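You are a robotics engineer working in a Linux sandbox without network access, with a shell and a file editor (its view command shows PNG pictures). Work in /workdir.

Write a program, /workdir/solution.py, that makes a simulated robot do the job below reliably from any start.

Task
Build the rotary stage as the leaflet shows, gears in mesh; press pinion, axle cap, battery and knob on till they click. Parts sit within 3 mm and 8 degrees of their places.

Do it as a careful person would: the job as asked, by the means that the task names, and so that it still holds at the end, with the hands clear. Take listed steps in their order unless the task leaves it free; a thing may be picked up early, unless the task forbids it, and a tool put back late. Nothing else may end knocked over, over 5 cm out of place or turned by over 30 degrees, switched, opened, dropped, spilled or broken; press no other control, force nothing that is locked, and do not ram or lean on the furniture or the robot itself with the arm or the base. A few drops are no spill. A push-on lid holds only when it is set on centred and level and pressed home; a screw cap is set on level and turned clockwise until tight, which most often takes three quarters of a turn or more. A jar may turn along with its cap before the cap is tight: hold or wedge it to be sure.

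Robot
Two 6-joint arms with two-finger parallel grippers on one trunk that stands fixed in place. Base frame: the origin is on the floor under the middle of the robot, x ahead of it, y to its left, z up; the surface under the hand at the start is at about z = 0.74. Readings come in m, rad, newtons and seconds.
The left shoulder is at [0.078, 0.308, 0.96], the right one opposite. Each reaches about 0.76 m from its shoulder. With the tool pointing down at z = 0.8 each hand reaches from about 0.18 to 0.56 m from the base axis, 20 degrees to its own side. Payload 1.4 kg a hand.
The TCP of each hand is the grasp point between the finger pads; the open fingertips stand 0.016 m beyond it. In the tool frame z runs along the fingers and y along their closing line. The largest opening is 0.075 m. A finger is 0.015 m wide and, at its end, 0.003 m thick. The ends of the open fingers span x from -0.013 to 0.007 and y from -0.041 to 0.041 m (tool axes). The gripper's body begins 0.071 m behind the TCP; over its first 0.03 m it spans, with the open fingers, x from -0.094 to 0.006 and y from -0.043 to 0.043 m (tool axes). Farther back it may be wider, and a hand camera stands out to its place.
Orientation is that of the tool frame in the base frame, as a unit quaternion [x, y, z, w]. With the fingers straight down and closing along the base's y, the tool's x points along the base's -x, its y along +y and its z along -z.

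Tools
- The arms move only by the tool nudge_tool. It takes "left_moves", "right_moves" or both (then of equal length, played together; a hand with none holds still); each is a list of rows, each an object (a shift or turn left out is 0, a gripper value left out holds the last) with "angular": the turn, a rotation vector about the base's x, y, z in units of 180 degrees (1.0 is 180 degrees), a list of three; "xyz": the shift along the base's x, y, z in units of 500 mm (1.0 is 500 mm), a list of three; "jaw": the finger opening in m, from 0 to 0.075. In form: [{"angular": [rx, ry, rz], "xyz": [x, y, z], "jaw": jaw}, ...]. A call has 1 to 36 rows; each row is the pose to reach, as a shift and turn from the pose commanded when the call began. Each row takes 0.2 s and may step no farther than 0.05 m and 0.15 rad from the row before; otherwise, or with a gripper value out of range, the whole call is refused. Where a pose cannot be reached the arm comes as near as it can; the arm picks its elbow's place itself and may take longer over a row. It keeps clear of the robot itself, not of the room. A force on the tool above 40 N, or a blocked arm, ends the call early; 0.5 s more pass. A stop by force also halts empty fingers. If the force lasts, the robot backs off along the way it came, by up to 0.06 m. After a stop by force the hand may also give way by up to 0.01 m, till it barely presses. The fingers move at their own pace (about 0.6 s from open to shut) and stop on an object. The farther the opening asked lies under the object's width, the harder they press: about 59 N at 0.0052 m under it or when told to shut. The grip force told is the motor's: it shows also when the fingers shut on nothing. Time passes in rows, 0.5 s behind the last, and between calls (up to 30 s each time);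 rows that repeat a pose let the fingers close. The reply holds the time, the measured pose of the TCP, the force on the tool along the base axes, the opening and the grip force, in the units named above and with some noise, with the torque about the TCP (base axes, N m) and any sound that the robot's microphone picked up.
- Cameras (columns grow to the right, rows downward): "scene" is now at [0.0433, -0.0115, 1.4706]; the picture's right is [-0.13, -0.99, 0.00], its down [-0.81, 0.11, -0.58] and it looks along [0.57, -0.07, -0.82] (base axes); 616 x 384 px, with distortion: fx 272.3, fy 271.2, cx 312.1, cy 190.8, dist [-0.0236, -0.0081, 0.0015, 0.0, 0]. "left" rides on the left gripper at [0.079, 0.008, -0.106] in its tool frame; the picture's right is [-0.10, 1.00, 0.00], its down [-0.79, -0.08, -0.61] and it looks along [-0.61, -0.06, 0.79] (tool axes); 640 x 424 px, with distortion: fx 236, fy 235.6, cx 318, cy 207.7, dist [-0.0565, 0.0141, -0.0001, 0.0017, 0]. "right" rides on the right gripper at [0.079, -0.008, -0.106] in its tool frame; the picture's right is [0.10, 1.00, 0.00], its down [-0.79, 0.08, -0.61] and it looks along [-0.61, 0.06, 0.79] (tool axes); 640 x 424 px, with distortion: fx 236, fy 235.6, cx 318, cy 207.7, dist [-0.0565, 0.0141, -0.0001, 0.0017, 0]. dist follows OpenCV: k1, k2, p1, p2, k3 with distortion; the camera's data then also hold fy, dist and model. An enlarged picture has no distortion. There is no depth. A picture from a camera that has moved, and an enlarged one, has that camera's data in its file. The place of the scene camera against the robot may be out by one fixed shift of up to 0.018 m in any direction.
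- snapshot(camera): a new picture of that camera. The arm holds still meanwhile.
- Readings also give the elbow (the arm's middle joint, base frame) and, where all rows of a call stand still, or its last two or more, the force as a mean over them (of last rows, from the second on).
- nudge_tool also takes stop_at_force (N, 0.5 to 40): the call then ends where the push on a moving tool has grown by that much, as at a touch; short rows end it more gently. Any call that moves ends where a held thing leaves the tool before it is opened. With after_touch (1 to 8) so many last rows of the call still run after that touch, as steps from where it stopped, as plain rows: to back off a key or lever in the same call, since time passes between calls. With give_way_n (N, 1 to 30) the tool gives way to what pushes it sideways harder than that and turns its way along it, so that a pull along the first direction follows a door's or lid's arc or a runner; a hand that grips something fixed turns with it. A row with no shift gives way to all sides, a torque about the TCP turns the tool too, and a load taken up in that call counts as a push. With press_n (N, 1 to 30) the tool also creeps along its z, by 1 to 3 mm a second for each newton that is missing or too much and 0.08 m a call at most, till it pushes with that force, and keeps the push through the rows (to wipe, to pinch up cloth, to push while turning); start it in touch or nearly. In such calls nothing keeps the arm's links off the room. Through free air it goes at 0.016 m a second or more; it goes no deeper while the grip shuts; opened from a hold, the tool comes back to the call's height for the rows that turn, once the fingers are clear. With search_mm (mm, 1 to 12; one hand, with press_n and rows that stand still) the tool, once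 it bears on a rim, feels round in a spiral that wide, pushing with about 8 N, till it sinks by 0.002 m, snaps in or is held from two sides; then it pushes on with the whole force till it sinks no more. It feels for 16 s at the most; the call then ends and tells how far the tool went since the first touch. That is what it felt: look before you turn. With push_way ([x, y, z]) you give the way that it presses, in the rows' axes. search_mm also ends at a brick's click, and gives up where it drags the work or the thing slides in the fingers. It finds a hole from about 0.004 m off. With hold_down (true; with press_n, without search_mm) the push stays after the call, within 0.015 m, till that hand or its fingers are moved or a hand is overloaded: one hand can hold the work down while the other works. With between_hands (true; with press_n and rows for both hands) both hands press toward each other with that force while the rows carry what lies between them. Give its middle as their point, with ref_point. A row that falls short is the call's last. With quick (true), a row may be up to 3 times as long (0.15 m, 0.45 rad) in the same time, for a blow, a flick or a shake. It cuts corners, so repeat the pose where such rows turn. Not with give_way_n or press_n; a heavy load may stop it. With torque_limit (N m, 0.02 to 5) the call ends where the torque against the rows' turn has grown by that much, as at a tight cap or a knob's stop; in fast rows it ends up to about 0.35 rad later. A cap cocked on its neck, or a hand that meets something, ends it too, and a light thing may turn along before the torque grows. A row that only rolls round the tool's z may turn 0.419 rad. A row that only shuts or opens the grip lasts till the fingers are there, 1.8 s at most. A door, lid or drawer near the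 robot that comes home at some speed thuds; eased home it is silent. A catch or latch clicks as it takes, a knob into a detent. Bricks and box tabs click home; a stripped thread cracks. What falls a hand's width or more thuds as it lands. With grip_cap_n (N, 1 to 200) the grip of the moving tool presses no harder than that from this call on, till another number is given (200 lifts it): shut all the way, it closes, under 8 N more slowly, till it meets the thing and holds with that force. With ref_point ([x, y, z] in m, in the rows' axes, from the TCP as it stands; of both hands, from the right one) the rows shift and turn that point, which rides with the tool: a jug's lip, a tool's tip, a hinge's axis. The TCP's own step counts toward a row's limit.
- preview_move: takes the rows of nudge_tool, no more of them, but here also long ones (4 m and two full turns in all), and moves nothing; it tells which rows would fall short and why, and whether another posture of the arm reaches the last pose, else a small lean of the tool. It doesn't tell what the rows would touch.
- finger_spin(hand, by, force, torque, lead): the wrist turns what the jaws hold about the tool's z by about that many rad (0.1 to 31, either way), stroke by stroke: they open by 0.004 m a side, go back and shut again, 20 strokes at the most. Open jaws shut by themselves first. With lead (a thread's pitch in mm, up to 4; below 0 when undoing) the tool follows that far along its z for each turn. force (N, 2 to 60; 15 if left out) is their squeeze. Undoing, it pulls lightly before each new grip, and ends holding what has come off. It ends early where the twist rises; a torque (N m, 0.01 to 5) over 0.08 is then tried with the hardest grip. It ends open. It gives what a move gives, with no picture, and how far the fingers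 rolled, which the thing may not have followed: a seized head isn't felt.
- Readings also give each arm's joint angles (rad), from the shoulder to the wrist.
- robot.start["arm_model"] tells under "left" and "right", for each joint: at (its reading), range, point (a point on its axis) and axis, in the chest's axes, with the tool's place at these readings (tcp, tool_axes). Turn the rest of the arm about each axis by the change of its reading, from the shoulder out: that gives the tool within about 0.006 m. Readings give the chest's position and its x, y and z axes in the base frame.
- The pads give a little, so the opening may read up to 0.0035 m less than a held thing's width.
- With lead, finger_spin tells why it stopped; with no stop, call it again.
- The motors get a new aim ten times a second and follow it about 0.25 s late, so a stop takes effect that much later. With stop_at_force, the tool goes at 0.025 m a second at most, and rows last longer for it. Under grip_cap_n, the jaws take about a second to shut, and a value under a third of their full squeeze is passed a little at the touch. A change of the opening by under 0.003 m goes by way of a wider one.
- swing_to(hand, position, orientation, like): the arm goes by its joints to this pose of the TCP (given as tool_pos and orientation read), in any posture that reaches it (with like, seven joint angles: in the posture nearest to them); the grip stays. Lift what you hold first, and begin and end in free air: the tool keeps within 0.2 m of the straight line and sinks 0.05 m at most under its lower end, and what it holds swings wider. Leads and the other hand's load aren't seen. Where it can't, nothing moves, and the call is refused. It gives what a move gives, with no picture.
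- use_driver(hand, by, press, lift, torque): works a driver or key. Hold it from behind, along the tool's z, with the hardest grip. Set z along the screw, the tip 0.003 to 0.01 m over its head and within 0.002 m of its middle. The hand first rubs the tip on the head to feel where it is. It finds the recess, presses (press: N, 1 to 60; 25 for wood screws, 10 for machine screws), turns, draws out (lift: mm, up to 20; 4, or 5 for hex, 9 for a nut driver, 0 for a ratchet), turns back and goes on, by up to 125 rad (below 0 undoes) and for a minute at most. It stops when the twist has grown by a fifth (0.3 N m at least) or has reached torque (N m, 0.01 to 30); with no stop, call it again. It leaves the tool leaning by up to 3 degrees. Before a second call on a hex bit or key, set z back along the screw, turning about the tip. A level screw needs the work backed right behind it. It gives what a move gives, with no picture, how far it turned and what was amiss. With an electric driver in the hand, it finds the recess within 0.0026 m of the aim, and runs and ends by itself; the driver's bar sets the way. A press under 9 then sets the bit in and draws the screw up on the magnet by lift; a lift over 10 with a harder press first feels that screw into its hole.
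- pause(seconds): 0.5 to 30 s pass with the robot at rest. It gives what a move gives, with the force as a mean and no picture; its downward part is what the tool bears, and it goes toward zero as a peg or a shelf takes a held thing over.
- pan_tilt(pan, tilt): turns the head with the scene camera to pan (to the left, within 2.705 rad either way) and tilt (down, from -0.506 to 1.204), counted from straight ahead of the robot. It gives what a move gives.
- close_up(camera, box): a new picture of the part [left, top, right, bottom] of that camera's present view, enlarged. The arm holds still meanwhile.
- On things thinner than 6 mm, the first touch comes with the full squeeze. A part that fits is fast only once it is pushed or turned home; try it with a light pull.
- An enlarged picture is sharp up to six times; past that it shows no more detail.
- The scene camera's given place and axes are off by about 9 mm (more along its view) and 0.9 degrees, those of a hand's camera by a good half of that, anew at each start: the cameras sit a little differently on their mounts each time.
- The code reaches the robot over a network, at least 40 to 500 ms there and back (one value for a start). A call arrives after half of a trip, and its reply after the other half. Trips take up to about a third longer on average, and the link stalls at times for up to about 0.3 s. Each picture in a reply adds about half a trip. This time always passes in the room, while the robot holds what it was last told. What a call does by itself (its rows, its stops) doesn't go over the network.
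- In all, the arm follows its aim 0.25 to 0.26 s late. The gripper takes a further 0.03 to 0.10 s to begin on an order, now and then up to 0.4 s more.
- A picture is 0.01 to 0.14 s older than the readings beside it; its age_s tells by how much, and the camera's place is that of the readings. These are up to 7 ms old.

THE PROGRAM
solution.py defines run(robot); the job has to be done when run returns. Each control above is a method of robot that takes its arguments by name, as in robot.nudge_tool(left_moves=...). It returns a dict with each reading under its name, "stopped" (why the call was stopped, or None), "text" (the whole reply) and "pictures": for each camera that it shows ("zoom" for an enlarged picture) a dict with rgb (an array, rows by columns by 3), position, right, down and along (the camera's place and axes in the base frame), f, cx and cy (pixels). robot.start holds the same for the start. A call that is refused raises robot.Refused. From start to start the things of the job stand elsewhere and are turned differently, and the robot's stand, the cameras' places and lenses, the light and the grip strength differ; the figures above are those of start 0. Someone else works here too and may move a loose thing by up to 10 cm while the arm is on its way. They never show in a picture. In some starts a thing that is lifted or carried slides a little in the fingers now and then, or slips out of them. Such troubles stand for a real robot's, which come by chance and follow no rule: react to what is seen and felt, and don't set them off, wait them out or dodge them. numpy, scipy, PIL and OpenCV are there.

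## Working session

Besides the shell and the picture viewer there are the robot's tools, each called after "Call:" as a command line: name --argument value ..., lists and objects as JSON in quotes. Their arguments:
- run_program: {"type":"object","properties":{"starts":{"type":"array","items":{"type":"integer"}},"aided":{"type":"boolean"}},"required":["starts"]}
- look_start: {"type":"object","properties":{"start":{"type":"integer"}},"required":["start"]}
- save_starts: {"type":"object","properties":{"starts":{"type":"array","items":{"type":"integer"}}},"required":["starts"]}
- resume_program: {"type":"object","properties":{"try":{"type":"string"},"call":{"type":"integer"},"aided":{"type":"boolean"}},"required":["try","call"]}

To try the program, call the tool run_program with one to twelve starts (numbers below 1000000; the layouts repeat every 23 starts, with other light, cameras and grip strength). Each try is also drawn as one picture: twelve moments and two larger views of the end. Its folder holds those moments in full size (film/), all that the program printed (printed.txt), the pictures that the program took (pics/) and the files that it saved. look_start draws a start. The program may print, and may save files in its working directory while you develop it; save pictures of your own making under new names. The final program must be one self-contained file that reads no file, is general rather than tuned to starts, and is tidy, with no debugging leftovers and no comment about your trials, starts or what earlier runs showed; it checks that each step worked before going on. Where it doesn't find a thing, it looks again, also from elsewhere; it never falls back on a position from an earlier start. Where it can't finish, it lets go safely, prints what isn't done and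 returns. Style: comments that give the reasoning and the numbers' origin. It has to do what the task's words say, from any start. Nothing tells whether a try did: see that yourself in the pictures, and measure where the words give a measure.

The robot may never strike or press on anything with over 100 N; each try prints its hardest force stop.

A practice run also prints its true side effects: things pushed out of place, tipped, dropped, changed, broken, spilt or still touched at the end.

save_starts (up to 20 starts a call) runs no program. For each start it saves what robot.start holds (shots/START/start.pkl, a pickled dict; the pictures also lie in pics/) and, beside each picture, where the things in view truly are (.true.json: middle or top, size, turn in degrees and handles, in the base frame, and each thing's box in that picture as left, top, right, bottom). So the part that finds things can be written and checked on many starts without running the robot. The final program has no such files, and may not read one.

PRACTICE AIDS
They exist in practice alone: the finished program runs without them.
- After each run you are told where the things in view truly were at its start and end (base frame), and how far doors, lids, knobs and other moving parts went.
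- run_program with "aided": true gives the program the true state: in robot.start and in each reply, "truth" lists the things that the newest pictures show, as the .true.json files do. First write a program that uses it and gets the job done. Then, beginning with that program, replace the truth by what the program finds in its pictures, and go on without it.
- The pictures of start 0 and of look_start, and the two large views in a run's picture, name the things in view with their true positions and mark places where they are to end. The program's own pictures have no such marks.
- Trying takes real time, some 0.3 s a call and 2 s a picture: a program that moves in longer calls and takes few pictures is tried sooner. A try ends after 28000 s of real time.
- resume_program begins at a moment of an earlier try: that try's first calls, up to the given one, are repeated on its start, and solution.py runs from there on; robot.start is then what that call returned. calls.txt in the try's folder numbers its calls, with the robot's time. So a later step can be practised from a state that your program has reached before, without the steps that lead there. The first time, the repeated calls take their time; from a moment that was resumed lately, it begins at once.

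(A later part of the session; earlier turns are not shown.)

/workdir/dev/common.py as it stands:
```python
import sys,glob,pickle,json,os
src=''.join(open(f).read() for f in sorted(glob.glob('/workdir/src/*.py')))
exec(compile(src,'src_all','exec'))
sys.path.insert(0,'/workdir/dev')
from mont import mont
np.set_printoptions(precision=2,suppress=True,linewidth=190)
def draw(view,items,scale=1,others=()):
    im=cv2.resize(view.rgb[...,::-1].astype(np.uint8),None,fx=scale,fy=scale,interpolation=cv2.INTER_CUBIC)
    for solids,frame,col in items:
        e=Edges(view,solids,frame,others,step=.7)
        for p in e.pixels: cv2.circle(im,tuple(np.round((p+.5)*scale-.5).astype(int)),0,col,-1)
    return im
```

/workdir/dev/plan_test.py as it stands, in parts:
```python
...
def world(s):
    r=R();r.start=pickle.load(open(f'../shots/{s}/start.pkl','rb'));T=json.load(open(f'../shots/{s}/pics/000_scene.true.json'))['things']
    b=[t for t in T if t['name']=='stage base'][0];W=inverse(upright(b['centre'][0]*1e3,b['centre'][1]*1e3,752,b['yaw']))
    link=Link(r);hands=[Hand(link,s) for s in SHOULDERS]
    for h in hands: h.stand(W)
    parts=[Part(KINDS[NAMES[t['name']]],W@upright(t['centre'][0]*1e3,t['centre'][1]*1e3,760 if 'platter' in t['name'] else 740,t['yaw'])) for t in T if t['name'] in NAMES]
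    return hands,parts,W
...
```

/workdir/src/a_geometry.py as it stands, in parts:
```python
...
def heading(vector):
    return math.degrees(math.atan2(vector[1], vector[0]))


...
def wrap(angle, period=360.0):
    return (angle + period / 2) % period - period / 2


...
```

```bash
cd /workdir && grep -n -E "battery|TROUBLE|!!|load" runs/012_start64/notes.txt | cut -c1-200 | head -90; ls runs/012_start64/ runs/012_start64/film; ls runs
```

```text
4:[8]   survey battery [ 289.5 -116.4  -12.3] yaw 102 lean 1
19:[35] TROUBLE neither hand is sure to reach the bush 
27:[53]   load 1.00 slid [ 1.4 -0.  -1.7] turn [-0.3  0.6  0.3]
36:[61]    !! nudge_tool stopped in row 10 (left hand): the force on the tool changed by as much as was asked; the commanded pose now lies on the row's line, as far along as the tool got
48:[82]   load 0.94 slid [ 0.4 -0.  -0.7] turn [ 0.4  0.5 -0.1]
68:[113]   load 0.83 slid [0.1 0.1 0.3] turn [ 0.6 -0.4 -0.4]
77:[121]    !! nudge_tool heard: snap
92:[146]   load 0.86 slid [0.1 0.1 0.6] turn [ 0.1 -0.6 -0. ]
101:[154]    !! nudge_tool stopped in row 6 (right hand): the force on the tool changed by as much as was asked; the commanded pose now lies on the row's line, as far along as the tool got
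115:[175]   load 0.94 slid [0.1 0.1 0.2] turn [-0.1 -1.1  0.1]
124:[183]    !! nudge_tool heard: snap / stopped in row 4 (right hand): the force on the tool changed by as much as was asked; the commanded pose now lies on the row's line, as far along as the tool g
141:[205]   load 0.83 slid [-0.7 -0.1  1.2] turn [ 0.3 -0.3 -0.3]
171:[243]   load 0.93 slid [-0.2  0.4  2.3] turn [-0.3 -0.9  0.3]
186:[258] TROUBLE the right camera doesn't find the base 
187:[261]   load 0.82 slid [ 0.6 -0.2 -2.1] turn [ 0.4 -0.9 -0.4]
199:[294]   load 0.90 slid [0.1 0.5 0.6] turn [-0.2 -1.6  0.3]
233:[335]   load 0.85 slid [ 0.1  0.1 -0.9] turn [-0.1 -1.5  0. ]
257:[366]   load 0.81 slid [-6.7  0.4 10.1] turn [ 0.1 -8.1 -0.1]
262:[370]    !! nudge_tool right hand out of reach, approached as far as the arm can: row 2 (row 2: the arm can't take that pose from this posture; short by 0.005 m and 0.0 rad)
265:[372]    !! nudge_tool right hand out of reach, approached as far as the arm can: row 1 (row 1: the arm can't take that pose from this posture; short by 0.005 m and 0.0 rad) / stopped in row 2 (ri
268:[374]    !! nudge_tool right hand out of reach, approached as far as the arm can: row 2 (row 2: the arm can't take that pose from this posture; short by 0.008 m and 0.017 rad) / stopped in row 2 (
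271:[376]    !! nudge_tool stopped in row 4 (right hand): the force on the tool passed its limit at 40 N (the readings are from after the stop); the commanded pose is now the measured one
274:[379]    !! nudge_tool right hand out of reach, approached as far as the arm can: row 2 (row 2: the arm can't take that pose from this posture; short by 0.005 m and 0.0 rad)
275:[380]   load 1.00 slid [  5.7  -0.1 -11.1] turn [-0.6  4.   0.2]
300:[410]   locate battery 0.92 moved [10.1 10.1  5.7] yaw 101.7
301:[410] battery right tilt 38 cost 0.7 goal [-28. -74.   0.] angles [ -8.7  31.6 108.4   0.1  12.   18.9]
302:[412]   locate battery 0.94 moved [ 0.6 -1.3 -2.6] yaw 101.7
304:[414]   locate battery 0.96 moved [-0.2 -0.9 -2.2] yaw 101.8
306:[416]   locate battery 0.99 moved [-0.3 -0.2  0. ] yaw 101.8
309:[419]    !! nudge_tool stopped in row 10 (right hand): the held thing left the tool; the commanded pose is now the measured one
310:[419] TROUBLE the right arm was stopped on its way: stopped in row 10 (right hand): the held thing left the tool; the commanded pose is now the measured one stopped in row 10 (right hand): the hel
311:[426]   survey battery [242.7 -98.7 -11.6] yaw 153 lean 2
312:[429]   locate battery 0.84 moved [18.  -0.1  7. ] yaw 153.4
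313:[429] battery right tilt 38 cost 0.9 goal [-28. -74.   0.] angles [-9.1 41.5 84.8 36.9 35.5 71. ]
314:[431]   locate battery 0.79 moved [ 4.6 -1.9 -4. ] yaw 154.0
316:[433]   locate battery 0.86 moved [ 0.8 -0.8 -2.8] yaw 154.0
318:[435]   locate battery 0.83 moved [ 0.1 -0.1 -1.1] yaw 154.0
321:[440]   load 0.71 slid [-1.5 -0.6 -1.5] turn [-0.3  6.8  0.4]
344:[467]   load 0.72 slid [ 1.   0.2 -0.5] turn [-0.4  2.6  0.5]
367:[493]   load 0.75 slid [ 0.8 -0.1  0.1] turn [ 0.2  1.7 -0.1]
390:[520]   load 0.81 slid [-0.8  0.1 -0.5] turn [-0.2 -1.3  0.1]
413:[546]   load 0.79 slid [-1.1  0.3 -0.8] turn [-0.3 -1.7 -0.3]
438:[572] TROUBLE the battery doesn't go into its seat 
439:[575]   load 0.69 slid [-1.5  0.  -1.1] turn [ 0.  -2.7 -0.2]
440:[589]   locate battery 0.58 moved [ 7.3 -3.7 -2.8] yaw 154.2
441:[589] battery right tilt 10 cost 2.0 goal [-28. -74.   0.] angles [ 8.7 61.1 48.6 72.1 -8.9 57.9]
442:[591]   locate battery 0.43 moved [ 2.5 -3.9  3.7] yaw 154.4
443:[591] TROUBLE the right camera doesn't show the battery where it was 
444:[600]   locate battery 0.63 moved [ 3.   6.1 12.6] yaw 153.8
445:[600] battery right tilt 10 cost 2.1 goal [-28. -74.   0.] angles [  -6.8   43.6   79.    50.3    8.8 -106.8]
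446:[602]   locate battery 0.72 moved [-1.8  0.4  1.6] yaw 154.0
448:[604]   locate battery 0.74 moved [-1.1 -0.3 -2.5] yaw 154.1
450:[606]   locate battery 0.74 moved [-0.5 -0.2 -0.5] yaw 154.1
452:[608]   locate battery 0.74 moved [-0.3 -0.2 -0.3] yaw 154.2
455:[609] TROUBLE the battery is not in the fingers as it should be 
456:[619]   locate battery 0.84 moved [17.3 -0.2  9.2] yaw 154.0
457:[619] battery right tilt 33 cost 2.2 goal [-28. -74.   0.] angles [-6.9 41.5 82.8 40.1 30.4 70.5]
458:[621]   locate battery 0.76 moved [ 4.  -1.3 -3.8] yaw 154.7
460:[623]   locate battery 0.82 moved [ 2.4 -1.3 -2.9] yaw 154.6
462:[625]   locate battery 0.79 moved [-1.   0.3 -0.6] yaw 154.7
465:[631]   load 0.66 slid [-0.5 -0.1  1.3] turn [-0.2  2.4  0. ]
486:[656]   load 0.68 slid [-0.2  0.1  0.3] turn [-0.2  0.3 -0.3]
513:[687]   load 0.71 slid [-0.1  0.1  0. ] turn [-0.3  0.8 -0. ]
536:[714]   load 0.70 slid [ 0.5  0.  -0.2] turn [-0.1 -0.1 -0.1]
557:[739]   load 0.65 slid [ 0.2 -0.  -0.1] turn [-0.   0.3 -0. ]
584:[767] TROUBLE the battery doesn't go into its seat 
585:[771]   load 0.71 slid [-1.1 -0.4 -2.8] turn [0.4 5.3 0.4]
586:[786]   locate battery 0.71 moved [14.6 -0.9 11.2] yaw 154.9
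587:[786] battery right tilt 20 cost 3.7 goal [ -60. -165.  -12.] angles [-1.8 43.4 76.3 48.4 17.8 68.2]
588:[788]   locate battery 0.75 moved [ 1.4  0.2 -0.3] yaw 154.7
590:[790]   locate battery 0.64 moved [ 8.7 -4.  -3.2] yaw 154.7
592:[792]   locate battery 0.67 moved [ 1.3 -0.5 -0.3] yaw 154.8
594:[794]   locate battery 0.66 moved [0.5 0.2 0.4] yaw 154.7
597:[797]    !! nudge_tool stopped in row 11 (right hand): the held thing left the tool; the commanded pose is now the measured one
598:[797] TROUBLE the right arm was stopped on its way: stopped in row 11 (right hand): the held thing left the tool; the commanded pose is now the measured one stopped in row 11 (right hand): the hel
runs/012_start64/:
calls.txt
film
film.png
log.pkl
notes.txt
pics
printed.txt
solution.py

runs/012_start64/film:
00_0s.png
01_49s.png
02_76s.png
03_127s.png
04_188s.png
05_272s.png
06_351s.png
07_489s.png
08_679s.png
09_888s.png
10_987s.png
11_1109s.png
003_start4
004_start4
005_start4
006_start14
006_start8
006_start9
007_start4
008_start23
008_start24
008_start25
008_start26
008_start27
008_start28
008_start29
008_start30
009_start31
009_start33
009_start35
009_start36
009_start38
009_start41
009_start44
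009_start45
010_start47
010_start50
010_start52
010_start54
011_start0
012_start55
012_start57
012_start59
012_start60
012_start62
012_start63
012_start64
012_start65
```

```bash
cd /workdir && sed -n '1,20p;165,200p;250,325p' runs/012_start64/notes.txt | cut -c1-230; cat runs/012_start64/printed.txt | tail -30 | cut -c1-300
```

```text
[4] base [0.48, 0.47, 0.48, 0.98]
[8]   survey platter [-225.6   55.5    8.1] yaw 10 lean 0
[8]   survey gear [168.2 104.  -12.1] yaw 0 lean 0
[8]   survey battery [ 289.5 -116.4  -12.3] yaw 102 lean 1
[8]   survey idler [303.6 109.7 -12. ] yaw 7 lean 0
[8]   survey pinion [359.3  28.2 -12.1] yaw -7 lean 0
[8]   survey post [-178.3 -142.2  -12.4] yaw 0 lean 0
[8]   survey post [-104.1 -157.7  -12.3] yaw 0 lean 0
[8]   survey post [  10.1 -147.2  -12.3] yaw 0 lean 0
[8]   survey knob [ 180.1 -154.2  -11.9] yaw 0 lean 0
[8]   survey bush [-251.2 -134.9  -12.3] yaw 0 lean 1
[8]   survey cap [209.8 -92.3 -12.2] yaw 0 lean 0
[8]   survey motor [306.3 -46.3 -11.6] yaw 8 lean 0
[16] right taught [  0.4 -11.2   2.3  -0.5  -1.6   1.4   3.1   0.6  -2.2   0.    0.    0.2   0.1   0.    0.   -0.3  -0.4  -0. ] mount [ 1.8  4.9 -2.8]
[18]   locate bush 0.98 moved [-3.9  5.5  5.1] yaw -0.0
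[28] left taught [ -1.5 -19.7   3.2  -0.5  -1.6  -0.    1.8   0.5  -0.3   0.    0.2   0.1   0.1   0.    0.   -0.2  -0.6  -0. ] mount [ 3.1  5.7 -4. ]
[30]   locate bush 0.98 moved [10.5 -7.3 -6. ] yaw -0.0
[35]   locate bush 0.98 moved [-12.    6.3   5.4] yaw 0.0
[35] TROUBLE neither hand is sure to reach the bush 
[45]   locate bush 0.99 moved [ 6.6 -1.5 -0.6] yaw 0.0
[234]   miss [-0.3 -1.4  1.6] push 0.7
[236]   locate post 0.93 moved [-1.  -0.1  1.3] yaw -0.0
[236]   miss [-2.9  1.   5.1] push -1.5
[238]   locate post 0.92 moved [-0.9 -0.9 -0.7] yaw -0.0
[238]   miss [ 0.7 -1.5 -2.9] push 0.2
[240]   gripped 18.3 55.8
[243]   load 0.93 slid [-0.2  0.4  2.3] turn [-0.3 -0.9  0.3]
[244]   at [ 1.2 -0.3 35.3] turn [ 0.8  0.5 -0.6] F [0.6 0.6 0.9] w 18.3 
[244]       truth-est [ 1.7 -2.4  0.7] tilt 0 yaw 32.0
[246]   at [ 0.9  0.7 18.9] turn [ 0.4 -0.   0.1] F [-6.2 -2.8  0. ] w 18.3 
[246]       truth-est [ 1.  -2.5  1.1] tilt 1 yaw 32.0
[248]   at [-1.4 -0.4 15.1] turn [-0.1 -0.2  0.2] F [-7.8 -3.1  0.5] w 18.3 
[248]       truth-est [ 1.3 -1.3  0.9] tilt 1 yaw 32.0
[250]   at [-0.2 -2.5  8.8] turn [-0.4 -0.4  0.3] F [ 7.6  3.1 -0.9] w 18.3 
[250]       truth-est [ 1.1 -2.3  1.2] tilt 2 yaw 32.0
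[252]   at [-1.6  1.8 18.4] turn [0.4 0.1 0.1] F [-5.6 -2.8 -0.8] w 18.3 
[252]       truth-est [ 1.5 -2.5  0.6] tilt 1 yaw 32.0
[254]   at [-1.4 -1.   9.3] turn [ 0.3 -0.3 -0.1] F [-7.  -2.8 -0.1] w 18.3 
[254]       truth-est [ 1.3 -1.7  1.7] tilt 1 yaw 32.0
[256]   at [-1.6  1.   8. ] turn [ 0.6 -0.1 -0.1] F [-4.8 -2.   0.9] w 18.3 
[256]       truth-est [ 1.5 -2.7  1. ] tilt 0 yaw 32.0
[258] TROUBLE the right camera doesn't find the base 
[261]   load 0.82 slid [ 0.6 -0.2 -2.1] turn [ 0.4 -0.9 -0.4]
[279]   locate post 0.91 moved [-1.   1.   3.9] yaw -0.0
[279] post right tilt 54 cost 2.6 goal [ 6.1 69.7  0. ] angles [ 56.4  60.3  55.6  23.2 -43.  -38.8]
[281]   locate post 0.84 moved [ 0.3 -0.2  0.1] yaw -0.0
[281]   miss [  0.4  -1.1 -23.1] push 1.5
[283]   locate post 0.72 moved [-0.7  0.   0.9] yaw -0.0
[283]   miss [-0.3 -0.2  1.8] push 0.0
[285]   locate post 0.70 moved [-0.2 -1.  -0.1] yaw -0.0
[285]   miss [ 1.1 -1.5 -0.8] push 0.5
[287]   locate post 0.81 moved [-0.6  0.3  0.5] yaw -0.0
[287]   miss [-2.   0.5  3. ] push -0.7
[289]   gripped 18.6 56.3
[294]   load 0.90 slid [0.1 0.5 0.6] turn [-0.2 -1.6  0.3]
[295]   at [ 0.1 -1.3 36.4] turn [ 0.4  1.7 -0.6] F [1.4 0.1 0.6] w 18.6 
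[357]   locate post 0.97 moved [ 4.6 -2.4 -0.6] yaw -0.0
[357] post right tilt 20 cost 0.1 goal [ 46.8 -52.    0. ] angles [  33.3   54.9   56.    70.3  -20.2 -101.3]
[359]   locate post 0.93 moved [-0.7  0.5  0.5] yaw -0.0
[359]   miss [ -0.7   0.2 -34.1] push 1.6
[361]   locate post 0.94 moved [-1.  -0.1 -0.2] yaw 0.0
[361]   miss [-1.4 -0.2 -0. ] push 1.7
[362]   gripped 18.6 55.6
[366]   load 0.81 slid [-6.7  0.4 10.1] turn [ 0.1 -8.1 -0.1]
[367]   at [-3.2  9.7 29.1] turn [8.3 1.4 0.1] F [-0.6 -0.6  1. ] w 18.6 
[367]       truth-est [ 2.4 -9.7  7.9] tilt 0 yaw -77.0
[369]   at [  5.5 -15.3   2.6] turn [-2.3 -1.3  0.1] F [-6.4 -2.8  0.2] w 18.6 
[369]       truth-est [ 0.7 -3.6  8.4] tilt 11 yaw -77.0
[370]    !! nudge_tool right hand out of reach, approached as far as the arm can: row 2 (row 2: the arm can't take that pose from this posture; short by 0.005 m and 0.0 rad)
[371]   at [  6.6 -18.4   1.7] turn [-2.7 -1.2  0.2] F [-24.1  -9.7  -3.2] w 18.6 right hand out of reach, approached as far as the arm can: row 2 (row 2: the arm can't take that pose from this posture; short by 0.005 m and 0.0 ra
[371]       truth-est [ 0.6 -3.6  7.3] tilt 11 yaw -77.0
[372]    !! nudge_tool right hand out of reach, approached as far as the arm can: row 1 (row 1: the arm can't take that pose from this posture; short by 0.005 m and 0.0 rad) / stopped in row 2 (right hand): the force on the
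[373]   at [ 10.7 -29.4  -8.3] turn [-5.4 -2.1  0.2] F [ 4.9  1.2 -1.5] w 18.6 right hand out of reach, approached as far as the arm can: row 1 (row 1: the arm can't take that pose from this posture; short by 0.005 m and 0.0 rad) 
[373]       truth-est [ 0.4 -1.6  8.3] tilt 13 yaw -77.0
[374]    !! nudge_tool right hand out of reach, approached as far as the arm can: row 2 (row 2: the arm can't take that pose from this posture; short by 0.008 m and 0.017 rad) / stopped in row 2 (right hand): the force on t
[375]   at [  9.6 -26.6  -5.8] turn [-5.  -1.7  0.3] F [-3.3 -1.3 -3.9] w 18.6 right hand out of reach, approached as far as the arm can: row 2 (row 2: the arm can't take that pose from this posture; short by 0.008 m and 0.017 rad
[375]       truth-est [ 0.6 -2.4  7.8] tilt 13 yaw -77.0
[376]    !! nudge_tool stopped in row 4 (right hand): the force on the tool passed its limit at 40 N (the readings are from after the stop); the commanded pose is now the measured one
[377]   at [  8.2 -22.7  -5.8] turn [-4.1 -1.4  0.2] F [-6.  -2.5 -3.2] w 18.6 stopped in row 4 (right hand): the force on the tool passed its limit at 40 N (the readings are from after the stop); the commanded pose is now the mea
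[377]       truth-est [-0.1 -2.3  8.8] tilt 12 yaw -77.0
[379]    !! nudge_tool right hand out of reach, approached as far as the arm can: row 2 (row 2: the arm can't take that pose from this posture; short by 0.005 m and 0.0 rad)
[380]   load 1.00 slid [  5.7  -0.1 -11.1] turn [-0.6  4.   0.2]
[381]   at [ 11.2 -33.7  26.2] turn [-8.2 -1.4  0.1] F [-5.  -1.9 -0.5] w 18.6 right hand out of reach, approached as far as the arm can: row 2 (row 2: the arm can't take that pose from this posture; short by 0.005 m and 0.0 rad)
[381]       truth-est [-1.   4.7 -2.2] tilt 12 yaw -77.0
[383]   at [-2.5  9.2 25.9] turn [ 1.   0.6 -0.2] F [ 8.5  2.  -0.3] w 18.6 
[383]       truth-est [ 0.7 -1.1 -2.9] tilt 3 yaw -77.0
[385]   at [ 2.3 -4.1 10.4] turn [-0.5 -0.5 -0.2] F [7.5 2.6 1.9] w 18.6 
[385]       truth-est [-0.2  1.1 -1.4] tilt 4 yaw -77.0
[387]   at [-0.6  2.8 16.2] turn [ 0.4 -0.1 -0.2] F [-7.4 -3.6  0.5] w 18.6 
[387]       truth-est [-0.3  0.2 -1.2] tilt 3 yaw -77.0
[389]   at [ 0.3 -0.8 14.4] turn [-0.  -0.2  0. ] F [-2.2 -0.7  0.8] w 18.6 
[389]       truth-est [-0.1  0.8 -1.4] tilt 4 yaw -77.0
[391]   at [ 0.3 -1.1  9.9] turn [-0.2 -0.3  0. ] F [-5.7 -1.8  1.5] w 18.6 
[391]       truth-est [-0.1  1.1 -0.9] tilt 4 yaw -77.0
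[393]   at [ 0.2 -1.   9.8] turn [-0.2 -0.3  0. ] F [2.7 0.9 7.6] w 18.6 
[393]       truth-est [-0.   1.1 -0.8] tilt 4 yaw -77.0
[395]   at [-0.6  0.7  6.2] turn [-0.1 -0.2  0. ] F [-5.5 -2.4  0. ] w 18.6 
[395]       truth-est [-0.3  1.3 -1.2] tilt 4 yaw -77.0
[397]   at [-0.5  0.4  1. ] turn [-0.1 -0.3  0.1] F [-5.5 -2.3  5.4] w 18.6 
[397]       truth-est [-0.3  0.6 -1. ] tilt 4 yaw -77.0
[401]   inspect pinion 0.95 197.0 [-0.1  0.3  0.5] [ 0.   0.8 -0.2]
[401]       truth-est [-0.5  0.2  0. ] tilt 0 yaw 0.0
[401]   inspect idler 0.93 115.0 [0.3 0.1 0.8] [-0.1  0.  -0.7]
[401]       truth-est [0.1 0.9 0.2] tilt 0 yaw -90.0
[401]   inspect post 0.87 76.0 [-0.4  0.3 -2.1] [-1.6 -0.3  0. ]
[401]       truth-est [ 0.2 -1.   0. ] tilt 0 yaw -77.0
[410]   locate battery 0.92 moved [10.1 10.1  5.7] yaw 101.7
[410] battery right tilt 38 cost 0.7 goal [-28. -74.   0.] angles [ -8.7  31.6 108.4   0.1  12.   18.9]
[412]   locate battery 0.94 moved [ 0.6 -1.3 -2.6] yaw 101.7
[412]   miss [  1.2  -0.8 -17.4] push 1.7
[414]   locate battery 0.96 moved [-0.2 -0.9 -2.2] yaw 101.8
[414]   miss [-0.5 -0.6 -1.4] push 2.8
[416]   locate battery 0.99 moved [-0.3 -0.2  0. ] yaw 101.8
[416]   miss [-0.6 -0.4 -0.3] push 1.8
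[417]   gripped 20.1 55.3
[419]    !! nudge_tool stopped in row 10 (right hand): the held thing left the tool; the commanded pose is now the measured one
[419] TROUBLE the right arm was stopped on its way: stopped in row 10 (right hand): the held thing left the tool; the commanded pose is now the measured one stopped in row 10 (right hand): the held thing left the tool; the command
[426]   survey battery [242.7 -98.7 -11.6] yaw 153 lean 2
[429]   locate battery 0.84 moved [18.  -0.1  7. ] yaw 153.4
[429] battery right tilt 38 cost 0.9 goal [-28. -74.   0.] angles [-9.1 41.5 84.8 36.9 35.5 71. ]
[431]   locate battery 0.79 moved [ 4.6 -1.9 -4. ] yaw 154.0
[431]   miss [  4.3  -2.8 -18.1] push 1.6
[433]   locate battery 0.86 moved [ 0.8 -0.8 -2.8] yaw 154.0
[433]   miss [ 0.5 -2.3 -5.1] push 1.7
[435]   locate battery 0.83 moved [ 0.1 -0.1 -1.1] yaw 154.0
[435]   miss [-0.1 -0.  -0.3] push 1.9
[436]   gripped 22.9 53.5
[440]   load 0.71 slid [-1.5 -0.6 -1.5] turn [-0.3  6.8  0.4]
[441]   at [ 1.9  3.1 40.3] turn [-0.4 -7.   0. ] F [-0.3  0.6 -0.1] w 22.9 
[441]       truth-est [-15.9  -1.1  -5.3] tilt 90 yaw -179.0
[443]   at [ 1.8 -1.8 15.7] turn [ 0.1  0.  -0.5] F [6.6 1.7 0.7] w 22.9 
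[443]       truth-est [-14.8  -1.2  -6.7] tilt 90 yaw -180.0
neither hand is sure to reach the bush; looking again
the right camera doesn't find the base; looking again
the right arm was stopped on its way: stopped in row 10 (right hand): the held thing left the tool; the commanded pose is now the measured one; looking again
the battery doesn't go into its seat; looking again
the right camera doesn't show the battery where it was; looking again
the battery is not in the fingers as it should be; looking again
the battery doesn't go into its seat; looking again
the right arm was stopped on its way: stopped in row 11 (right hand): the held thing left the tool; the commanded pose is now the measured one; looking again
n)
  File "solution.py", line 599, in picture
    return self.enlarge(camera, (low + high) / 2, np.max((high - low) * (0.5, 0.78)))
           ~~~~~~~~~~~~^^^^^^^^^^^^^^^^^^^^^^^^^^^^^^^^^^^^^^^^^^^^^^^^^^^^^^^^^^^^^^
  File "solution.py", line 591, in enlarge
    return View(self.robot.close_up(camera=camera, box=box)["pictures"]["zoom"])
                ~~~~~~~~~~~~~~~~~~~^^^^^^^^^^^^^^^^^^^^^^^^
  File "solution.py", line 1584, in call
    if DEV['n']>DEV.get('cap',800): raise RuntimeError('call cap')
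                                    ^^^^^^^^^^^^^^^^^^^^^^^^^^^^^^
RuntimeError: call cap
```

View /workdir/runs/012_start64/film.png

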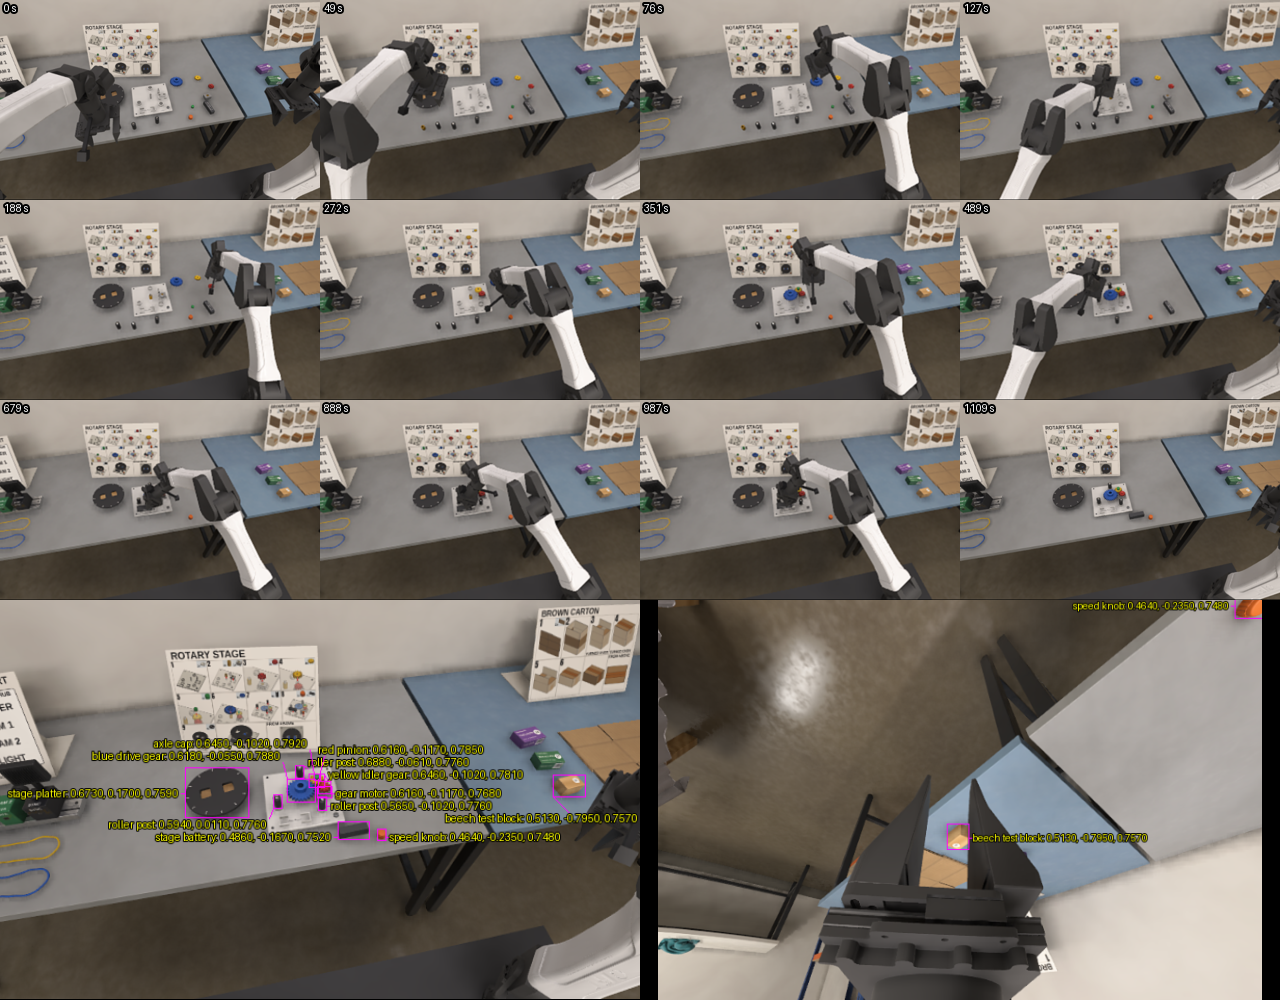

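```bash
cd /workdir && for d in runs/010_* runs/012_*; do echo "$d picks $(grep -c gripped $d/notes.txt) out $(grep -c '!!.*left the tool' $d/notes.txt)"; grep -E "load " $d/notes.txt | awk '{print}' | python3 -c "
import sys,re
for l in sys.stdin:
    v=[float(x) for x in re.findall(r'-?\d+\.\d*',l)]
    if len(v)>=7 and (sum(x*x for x in v[1:4])**.5>3.5 or abs(v[5])>4): print('    ',l.strip()[:100])
"; grep -E "TROUBLE" $d/notes.txt | cut -c1-110; done; cat > dev/far.py <<'E'
from plan_test import *
np.set_printoptions(precision=0)
D={}
for s in range(23):
    hands,parts,W=world(s)
    sh=np.array([h.shoulder[:2,3] for h in hands])
    row=[f"base {np.linalg.norm(sh,axis=1).round()}"]
    D.setdefault('base',[]).append(np.linalg.norm(sh,axis=1).min())
    for p in parts:
        r=np.linalg.norm(sh-p.frame[:2,3],axis=1);D.setdefault(p.kind.name,[]).append(r.min())
        if r.min()>620 or (p.kind.name=='battery' and r.min()>520):
            k=r.argmin();row.append(f"{p.kind.name} {r.min():.0f}"+(f" off{wrap(heading(p.frame[:3,0])-heading(p.frame[:2,3]-sh[k]),180):.0f}" if p.kind.period==180 else ''))
    print(s,' | '.join(row))
for k,v in D.items(): print(k,len(v),np.percentile(v,[0,25,50,75,90,100]))
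E
cd dev && python3 far.py
```

```text
runs/010_start47 picks 11 out 0
     [279]   load 0.68 slid [-4.6 -0.4  4.4] turn [-0.1 -1.3  0. ]
     [281]   load 1.00 slid [ 4.7  0.4 -4.6] turn [0.1 1.3 0. ]
     [291]   load 0.76 slid [-3.4 -0.1 -2.3] turn [  0.7 -11.9  -0.5]
     [294]   load 0.80 slid [-3.6 -0.5  2.4] turn [ 0.4 -2.4 -0.1]
     [296]   load 0.87 slid [7.  0.6 0.1] turn [-1.  14.9  1.4]
     [311]   load 0.67 slid [-6.1 -0.8  5.1] turn [ 0.3 -3.5 -0.1]
     [313]   load 1.00 slid [ 6.1  0.8 -5.4] turn [-0.3  2.8  0.1]
     [330]   load 0.77 slid [-2.3  0.8 -9.5] turn [  0.6 -21.   -0.1]
     [333]   load 0.99 slid [ 3.2 -0.7  9.2] turn [-0.7 22.3  0.7]
     [346]   load 0.76 slid [-4.  -0.2 -2. ] turn [  0.7 -13.2  -0.2]
     [349]   load 0.99 slid [ 3.9  0.2 -0.1] turn [-0.1  7.5  0.1]
     [382]   load 0.68 slid [-5.6 -0.8  5.5] turn [ 0.1 -1.7 -0.1]
     [384]   load 1.00 slid [ 5.5  0.7 -5.6] turn [-0.   1.3 -0.1]
     [393]   load 0.72 slid [-2.6  0.8 -7.7] turn [  0.8 -19.5   0.2]
     [398]   load 1.00 slid [ 4.2 -0.5  7.6] turn [-0.8 21.9  0.9]
     [415]   load 0.68 slid [-3.3 -0.8  2.5] turn [ 0.7 -2.6 -0.1]
     [417]   load 1.00 slid [ 3.3  0.8 -2.8] turn [-0.5  1.9  0.1]
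     [424]   load 0.75 slid [-2.7  0.6 -6. ] turn [  0.6 -16.9  -0.4]
     [427]   load 0.77 slid [-2.  -0.2 -0.7] turn [ 0.3 -4.4 -0. ]
     [429]   load 0.85 slid [ 4.6 -0.4  7.5] turn [-0.9 23.   1.1]
     [446]   load 0.74 slid [ 6.3 -0.6 -5. ] turn [ 1.3  6.2 -3. ]
     [451]   load 1.00 slid [-7.6  1.2  5.8] turn [-2.2 -7.9  3.2]
     [488]   load 0.81 slid [-3.5  0.5 -8.4] turn [  1.4 -22.    0.4]
     [492]   load 1.00 slid [ 3.6 -0.7  8.3] turn [-0.9 21.9  0.8]
     [528]   load 0.70 slid [-6.  -0.8  5.2] turn [-0.6 -2.8  0.2]
     [530]   load 1.00 slid [ 6.1  0.9 -5.6] turn [ 0.6  1.6 -0.2]
     [540]   load 0.69 slid [-3.4 -0.8  2.7] turn [ 0.7 -2.3 -0.1]
     [542]   load 1.00 slid [ 3.5  0.9 -3. ] turn [-0.6  1.7  0.2]
     [553]   load 0.81 slid [-2.8 -0.6  2.4] turn [ 0.3 -1.7 -0. ]
     [559]   load 0.74 slid [-6.4 -0.8  4.9] turn [-1.  -3.2  0.3]
     [562]   load 1.00 slid [ 6.5  0.9 -5.1] turn [ 0.8  2.8 -0.3]
     [600]   load 0.75 slid [-5.7 -0.8  5. ] turn [-0.5 -2.3  0.1]
     [602]   load 1.00 slid [ 5.7  0.8 -4.9] turn [ 0.3  2.5 -0.2]
     [610]   load 0.87 slid [ 0.1 -0.9  1.3] turn [ 1.9  6.5 -2.9]
     [613]   load 0.74 slid [-4.5  1.2 -8.6] turn [ -1.2 -27.8  -0.1]
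     [615]   load 1.00 slid [ 4.5 -0.4  7.2] turn [-1.3 21.6  1.4]
     [629]   load 0.75 slid [-6.  -0.9  5.4] turn [-0.4 -2.3  0.1]
     [631]   load 1.00 slid [ 5.7  0.9 -5.3] turn [ 0.3  1.8 -0.1]
     [651]   load 0.81 slid [-5.5 -0.1  0.2] turn [  0.3 -18.    0. ]
     [653]   load 1.00 slid [7.8 0.8 0.2] turn [-1.2 16.5  1.4]
     [670]   load 0.83 slid [-5.3 -0.1  0. ] turn [  0.6 -17.3  -0. ]
     [673]   load 1.00 slid [7.8 0.8 0.2] turn [-1.2 16.7  1.7]
     [706]   load 0.81 slid [-4.7 -0.2 -2.8] turn [  1.1 -15.9  -0.1]
     [708]   load 0.98 slid [4.8 0.  3.2] turn [-0.1 18.7  0. ]
[346] TROUBLE the post doesn't go into its seat 
[449] TROUBLE the post doesn't go into its seat the left tool went since the first touch: [0.0002, -0.0002, -0
[559] TROUBLE the post doesn't go into its seat 
[670] TROUBLE the post doesn't go into its seat 
[713] TROUBLE the left camera doesn't find the base 
runs/010_start50 picks 13 out 1
     [27]   load 0.55 slid [10.9  0.5  9.8] turn [-0.3 30.8  1.7]
     [29]   load 0.96 slid [-3.   0.2  4.1] turn [ -0.6 -29.7  -0.4]
     [362]   load 0.55 slid [-16.2   1.6  -0.1] turn [ -2.9 -35.7  -1.3]
     [365]   load 0.56 slid [-5.4 -1.8 -4.8] turn [  1.4 -13.4   1.9]
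     [368]   load 1.00 slid [21.7  0.2  4.5] turn [ 0.4 47.8 -0.9]
     [379]   load 0.75 slid [-8.1  0.2 -4.8] turn [ -1.6 -30.3  -0.5]
     [382]   load 0.59 slid [-15.7   0.1  -2.2] turn [  0.1 -23.1   0.1]
     [385]   load 1.00 slid [24.1 -0.3  6.6] turn [ 0.9 52.6 -2. ]
     [396]   load 0.73 slid [-5.1  0.2 -1.8] turn [ -0.9 -19.5   0.4]
     [399]   load 0.58 slid [-18.5  -0.2  -1.1] turn [  0.1 -28.6   0.1]
     [402]   load 1.00 slid [24.4  0.   2.2] turn [ 0.4 48.3 -0.9]
     [413]   load 0.70 slid [-6.2  0.1 -3.1] turn [ -0.9 -23.9   0.2]
     [416]   load 0.55 slid [-16.3  -0.3  -0.3] turn [  0.4 -23.5   0.2]
     [419]   load 1.00 slid [23.4  0.1  2.6] turn [ 0.2 47.7 -0.8]
     [430]   load 0.68 slid [-6.8  0.2 -2.4] turn [ -0.8 -24.4   0.4]
     [433]   load 0.60 slid [-17.5  -0.3  -5.7] turn [  0.3 -30.9   0.8]
     [437]   load 0.97 slid [24.4  0.1  7.8] turn [ 0.3 54.1 -1. ]
     [468]   load 1.00 slid [-4.1  0.1 -2.1] turn [ 0.  -1.6 -0. ]
     [479]   load 0.62 slid [ -4.8   0.1 -10. ] turn [-0.3 19.1  1.8]
     [482]   load 0.55 slid [  9.3   2.3 -24.9] turn [-1.1 19.5 10.3]
     [484]   load 0.47 slid [ 2.4 -1.  15.2] turn [-0.4 -7.7  0.1]
     [514]   load 0.85 slid [-6.5 -0.1 -1. ] turn [  0.4 -21.8  -0.3]
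     [517]   load 0.82 slid [-2.1 -0.1 -0.2] turn [ 0.3 -4.4  0.2]
     [520]   load 1.00 slid [8.5 0.3 1. ] turn [-0.5 24.7  1.6]
     [534]   load 0.90 slid [-7.2 -0.3 -1. ] turn [  1.  -22.6  -0.5]
     [537]   load 1.00 slid [7.2 0.3 1. ] turn [-0.5 22.4  1.5]
     [552]   load 0.78 slid [ 4.7 -0.2 -5.6] turn [-0.2  2.8  0.1]
     [555]   load 1.00 slid [-5.8  0.1  6.4] turn [-0.  -2.9 -0.1]
     [568]   load 0.88 slid [ -1.2   0.1 -10.7] turn [-0.5  7.  -0.6]
     [570]   load 0.97 slid [ 2.6 -0.2  9.6] turn [ 0.3 -4.7 -0.7]
     [580]   load 0.86 slid [-6.5 -0.1 -0.6] turn [  0.6 -21.1  -0.1]
     [583]   load 1.00 slid [6.4 0.1 0.6] turn [-0.3 20.2  0.7]
[273] TROUBLE the right camera doesn't show the post in the fingers 
[317] TROUBLE the right camera doesn't show the post in the fingers 
[433] TROUBLE the post doesn't go into its seat the right tool went since the first touch: [0.0002, 0.0, 0.0]
[484] TROUBLE the right camera doesn't show the post in the fingers 
[580] TROUBLE the post doesn't go into its seat stops so far: 1, the hardest at 40 N
[606] TROUBLE the left arm was stopped on its way: stopped in row 9 (left hand): the held thing left the tool;
runs/010_start52 picks 11 out 0
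     [30]   load 0.66 slid [0.1 0.2 1.7] turn [-1.1  7.3  0.3]
     [35]   load 0.93 slid [ 0.1  0.  -1.8] turn [ 1.3 -7.9 -0.3]
     [40]   load 0.69 slid [-0.2 -0.1  1.7] turn [-1.1  7.1  0.3]
     [43]   load 0.99 slid [ 0.2  0.1 -1.8] turn [ 1.3 -7.5 -0.2]
     [51]   load 0.67 slid [-0.2 -0.   1.6] turn [-0.9  6.4  0.3]
     [54]   load 0.99 slid [ 0.1  0.  -1.4] turn [ 0.8 -6.2 -0.2]
     [324]   load 0.79 slid [-5.8 -0.4  5.3] turn [ 0.2 -2.5 -0.1]
     [326]   load 0.99 slid [ 5.8  0.5 -5.5] turn [-0.2  1.8  0. ]
     [338]   load 0.86 slid [ -3.    1.  -10.1] turn [  0.3 -23.6  -0.4]
     [341]   load 0.98 slid [ 3.1 -0.9  9.9] turn [-0.4 23.2  0.3]
     [352]   load 0.74 slid [-4.5  0.   3.3] turn [-0.3 -3.7  0. ]
     [354]   load 1.00 slid [ 6.   0.6 -5.4] turn [-0.5  2.5  0.1]
     [360]   load 0.80 slid [-4.4 -0.6  3.5] turn [ 0.4 -2.8 -0.2]
     [362]   load 1.00 slid [ 4.4  0.6 -3.6] turn [-0.4  2.6  0.1]
     [370]   load 0.77 slid [-2.6 -0.6  2.4] turn [ 0.6 -1.1 -0.2]
     [373]   load 1.00 slid [ 2.6  0.6 -2.3] turn [-0.7  1.3  0.2]
     [406]   load 0.80 slid [ 4.1 -0.9 -4. ] turn [ 1.9  1.2 -0.8]
     [409]   load 0.94 slid [-5.4  0.7  4.6] turn [-1.7 -3.4  0.5]
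     [427]   load 0.85 slid [-6.9 -0.5  5.3] turn [ 0.2 -4.7 -0.1]
     [429]   load 1.00 slid [ 6.9  0.6 -5.7] turn [-0.3  3.5  0.1]
     [450]   load 0.78 slid [-3.3 -0.6  2.4] turn [ 0.7 -2.5 -0.2]
     [452]   load 0.99 slid [ 3.3  0.7 -2.6] turn [-0.7  2.   0.2]
     [467]   load 0.78 slid [-3.5 -0.6  2.2] turn [ 0.5 -3.6 -0.2]
     [470]   load 1.00 slid [ 3.7  0.7 -2.7] turn [-0.7  2.7  0.2]
     [510]   load 0.69 slid [-6.4 -0.5  5.5] turn [ 0.2 -3.3 -0. ]
     [512]   load 1.00 slid [ 6.4  0.5 -5.9] turn [-0.2  2.3  0. ]
     [525]   load 0.77 slid [-5.3 -0.5  5.1] turn [ 0.1 -1.4 -0. ]
     [527]   load 1.00 slid [ 5.3  0.5 -5. ] turn [-0.2  1.8  0. ]
     [563]   load 0.78 slid [-5.8 -0.5  5.1] turn [ 0.1 -2.6 -0. ]
     [566]   load 1.00 slid [ 5.8  0.5 -5.2] turn [-0.2  2.2  0. ]
     [603]   load 0.72 slid [-7.3 -0.5  6.6] turn [ 0.1 -3.3 -0. ]
     [605]   load 1.00 slid [ 7.2  0.5 -6.8] turn [-0.   2.5 -0. ]
     [613]   load 0.77 slid [-4.1 -0.6  2.9] turn [ 0.5 -3.4 -0.2]
     [615]   load 0.99 slid [ 4.1  0.6 -3.3] turn [-0.4  2.7  0.1]
     [622]   load 0.83 slid [-4.2 -0.5 -1. ] turn [  1.1 -11.5  -0.4]
     [624]   load 0.99 slid [ 4.5  0.6 -1. ] turn [-0.7  7.3  0.4]
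     [636]   load 0.78 slid [-2.8 -0.6  2.2] turn [ 0.7 -1.8 -0.3]
     [638]   load 0.99 slid [ 2.9  0.6 -2.2] turn [-0.7  2.1  0.3]
     [651]   load 0.77 slid [-5.6 -0.5  4.9] turn [ 0.2 -2.8 -0.1]
     [654]   load 1.00 slid [ 5.7  0.5 -5. ] turn [-0.2  2.8  0.1]
     [694]   load 0.84 slid [-5.2 -0.4  5. ] turn [ 0.1 -1.4 -0. ]
     [696]   load 1.00 slid [ 5.2  0.5 -5.4] turn [-0.1  0.6 -0. ]
     [704]   load 0.74 slid [-3.  -0.6  2.4] turn [ 0.7 -2.1 -0.3]
     [706]   load 1.00 slid [ 3.1  0.7 -2.8] turn [-0.6  1.2  0.2]
     [717]   load 0.74 slid [-4.2 -0.7 -9.6] turn [  2.9 -25.9   0.9]
     [720]   load 0.98 slid [ 3.2  0.7 10.1] turn [-2.3 24.2  3.2]
     [747]   load 0.77 slid [-3.9 -0.6  3.2] turn [ 0.4 -2.4 -0.2]
     [750]   load 1.00 slid [ 4.   0.6 -3.6] turn [-0.4  1.3  0.1]
[370] TROUBLE the post doesn't go into its seat 
[467] TROUBLE the post doesn't go into its seat 
[563] TROUBLE the post doesn't go into its seat 
[651] TROUBLE the post doesn't go into its seat 
[747] TROUBLE the post doesn't go into its seat 
runs/010_start54 picks 8 out 0
     [25]   load 0.75 slid [-0.9 -0.1  2. ] turn [-0.3  8.6  0.9]
     [30]   load 0.97 slid [ 0.4  0.1 -2.3] turn [ 0.6 -8.4 -0.1]
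[91] TROUBLE the motor is not in the fingers as it should be 
[111] TROUBLE the motor is not in the fingers as it should be 
[131] TROUBLE the motor is not in the fingers as it should be 
[151] TROUBLE the motor is not in the fingers as it should be 
[171] TROUBLE the motor is not in the fingers as it should be 
[191] TROUBLE the motor is not in the fingers as it should be 
runs/012_start55 picks 1 out 0
[55] TROUBLE the right camera doesn't find the base 
[66] TROUBLE the right camera doesn't find the base 
[77] TROUBLE the right camera doesn't find the base 
[88] TROUBLE the right camera doesn't find the base 
[99] TROUBLE the right camera doesn't find the base 
[110] TROUBLE the right camera doesn't find the base 
[121] TROUBLE the right camera doesn't find the base 
runs/012_start57 picks 12 out 0
[73] TROUBLE the left arm falls short of the motor 
runs/012_start59 picks 13 out 0
[111] TROUBLE the pinion is not in the fingers as it should be 
runs/012_start60 picks 12 out 0
[128] TROUBLE no hand can grip the idler 
[343] TROUBLE the battery is not to be seen 
runs/012_start62 picks 12 out 0
[120] TROUBLE no hand can grip the idler 
[139] TROUBLE the left arm falls short of the idler left hand out of reach, approached as far as the arm can: 
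[151] TROUBLE the left camera doesn't show the idler where it was 
[163] TROUBLE the left camera doesn't show the idler where it was 
runs/012_start63 picks 12 out 0
runs/012_start64 picks 15 out 2
     [366]   load 0.81 slid [-6.7  0.4 10.1] turn [ 0.1 -8.1 -0.1]
     [380]   load 1.00 slid [  5.7  -0.1 -11.1] turn [-0.6  4.   0.2]
     [440]   load 0.71 slid [-1.5 -0.6 -1.5] turn [-0.3  6.8  0.4]
     [771]   load 0.71 slid [-1.1 -0.4 -2.8] turn [0.4 5.3 0.4]
[35] TROUBLE neither hand is sure to reach the bush 
[258] TROUBLE the right camera doesn't find the base 
[419] TROUBLE the right arm was stopped on its way: stopped in row 10 (right hand): the held thing left the to
[572] TROUBLE the battery doesn't go into its seat 
[591] TROUBLE the right camera doesn't show the battery where it was 
[609] TROUBLE the battery is not in the fingers as it should be 
[767] TROUBLE the battery doesn't go into its seat 
[797] TROUBLE the right arm was stopped on its way: stopped in row 11 (right hand): the held thing left the to
runs/012_start65 picks 3 out 0
[135] TROUBLE no hand can grip the idler 
[144] TROUBLE no hand can grip the idler 
[153] TROUBLE no hand can grip the idler 
[161] TROUBLE no hand can grip the idler 
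[169] TROUBLE no hand can grip the idler 
[178] TROUBLE no hand can grip the idler 
[187] TROUBLE no hand can grip the idler 
0 base [588. 446.] | platter 721 off-87
1 base [457. 568.] | cap 665
2 base [509. 503.] | battery 630 off-72
3 base [509. 503.] | battery 629 off56
4 base [541. 476.]
5 base [524. 573.] | battery 688 off57
6 base [481. 534.] | cap 632
7 base [541. 476.] | post 641
8 base [421. 641.] | battery 522 off65
9 base [541. 476.]
10 base [638. 511.] | post 637 | platter 744 off76
11 base [524. 573.] | battery 581 off-23
12 base [488. 540.] | idler 660 | gear 717
13 base [391. 540.] | pinion 680 | battery 578 off-54
14 base [457. 568.] | idler 647
15 base [362. 652.] | cap 650 | battery 553 off81
16 base [484. 639.] | idler 637 | gear 632
17 base [509. 503.] | idler 634
18 base [661. 609.] | idler 669 | gear 665 | platter 627 off-68
19 base [541. 476.] | post 632 | battery 524 off-80 | knob 624
20 base [457. 568.]
21 base [593. 587.] | gear 704 | pinion 717 | battery 537 off-88
22 base [481. 534.] | motor 620 off79 | gear 654
base 23 [362. 457. 481. 503. 524. 609.]
post 69 [220. 300. 353. 437. 581. 641.]
bush 23 [288. 362. 426. 464. 581. 596.]
motor 23 [165. 306. 384. 531. 586. 620.]
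idler 23 [284. 359. 423. 611. 645. 669.]
gear 23 [319. 502. 553. 605. 663. 717.]
platter 23 [232. 448. 487. 526. 616. 744.]
pinion 23 [296. 349. 455. 501. 599. 717.]
cap 23 [251. 335. 364. 462. 622. 665.]
battery 23 [196. 338. 476. 545. 619. 688.]
knob 23 [209. 323. 403. 492. 548. 624.]
```

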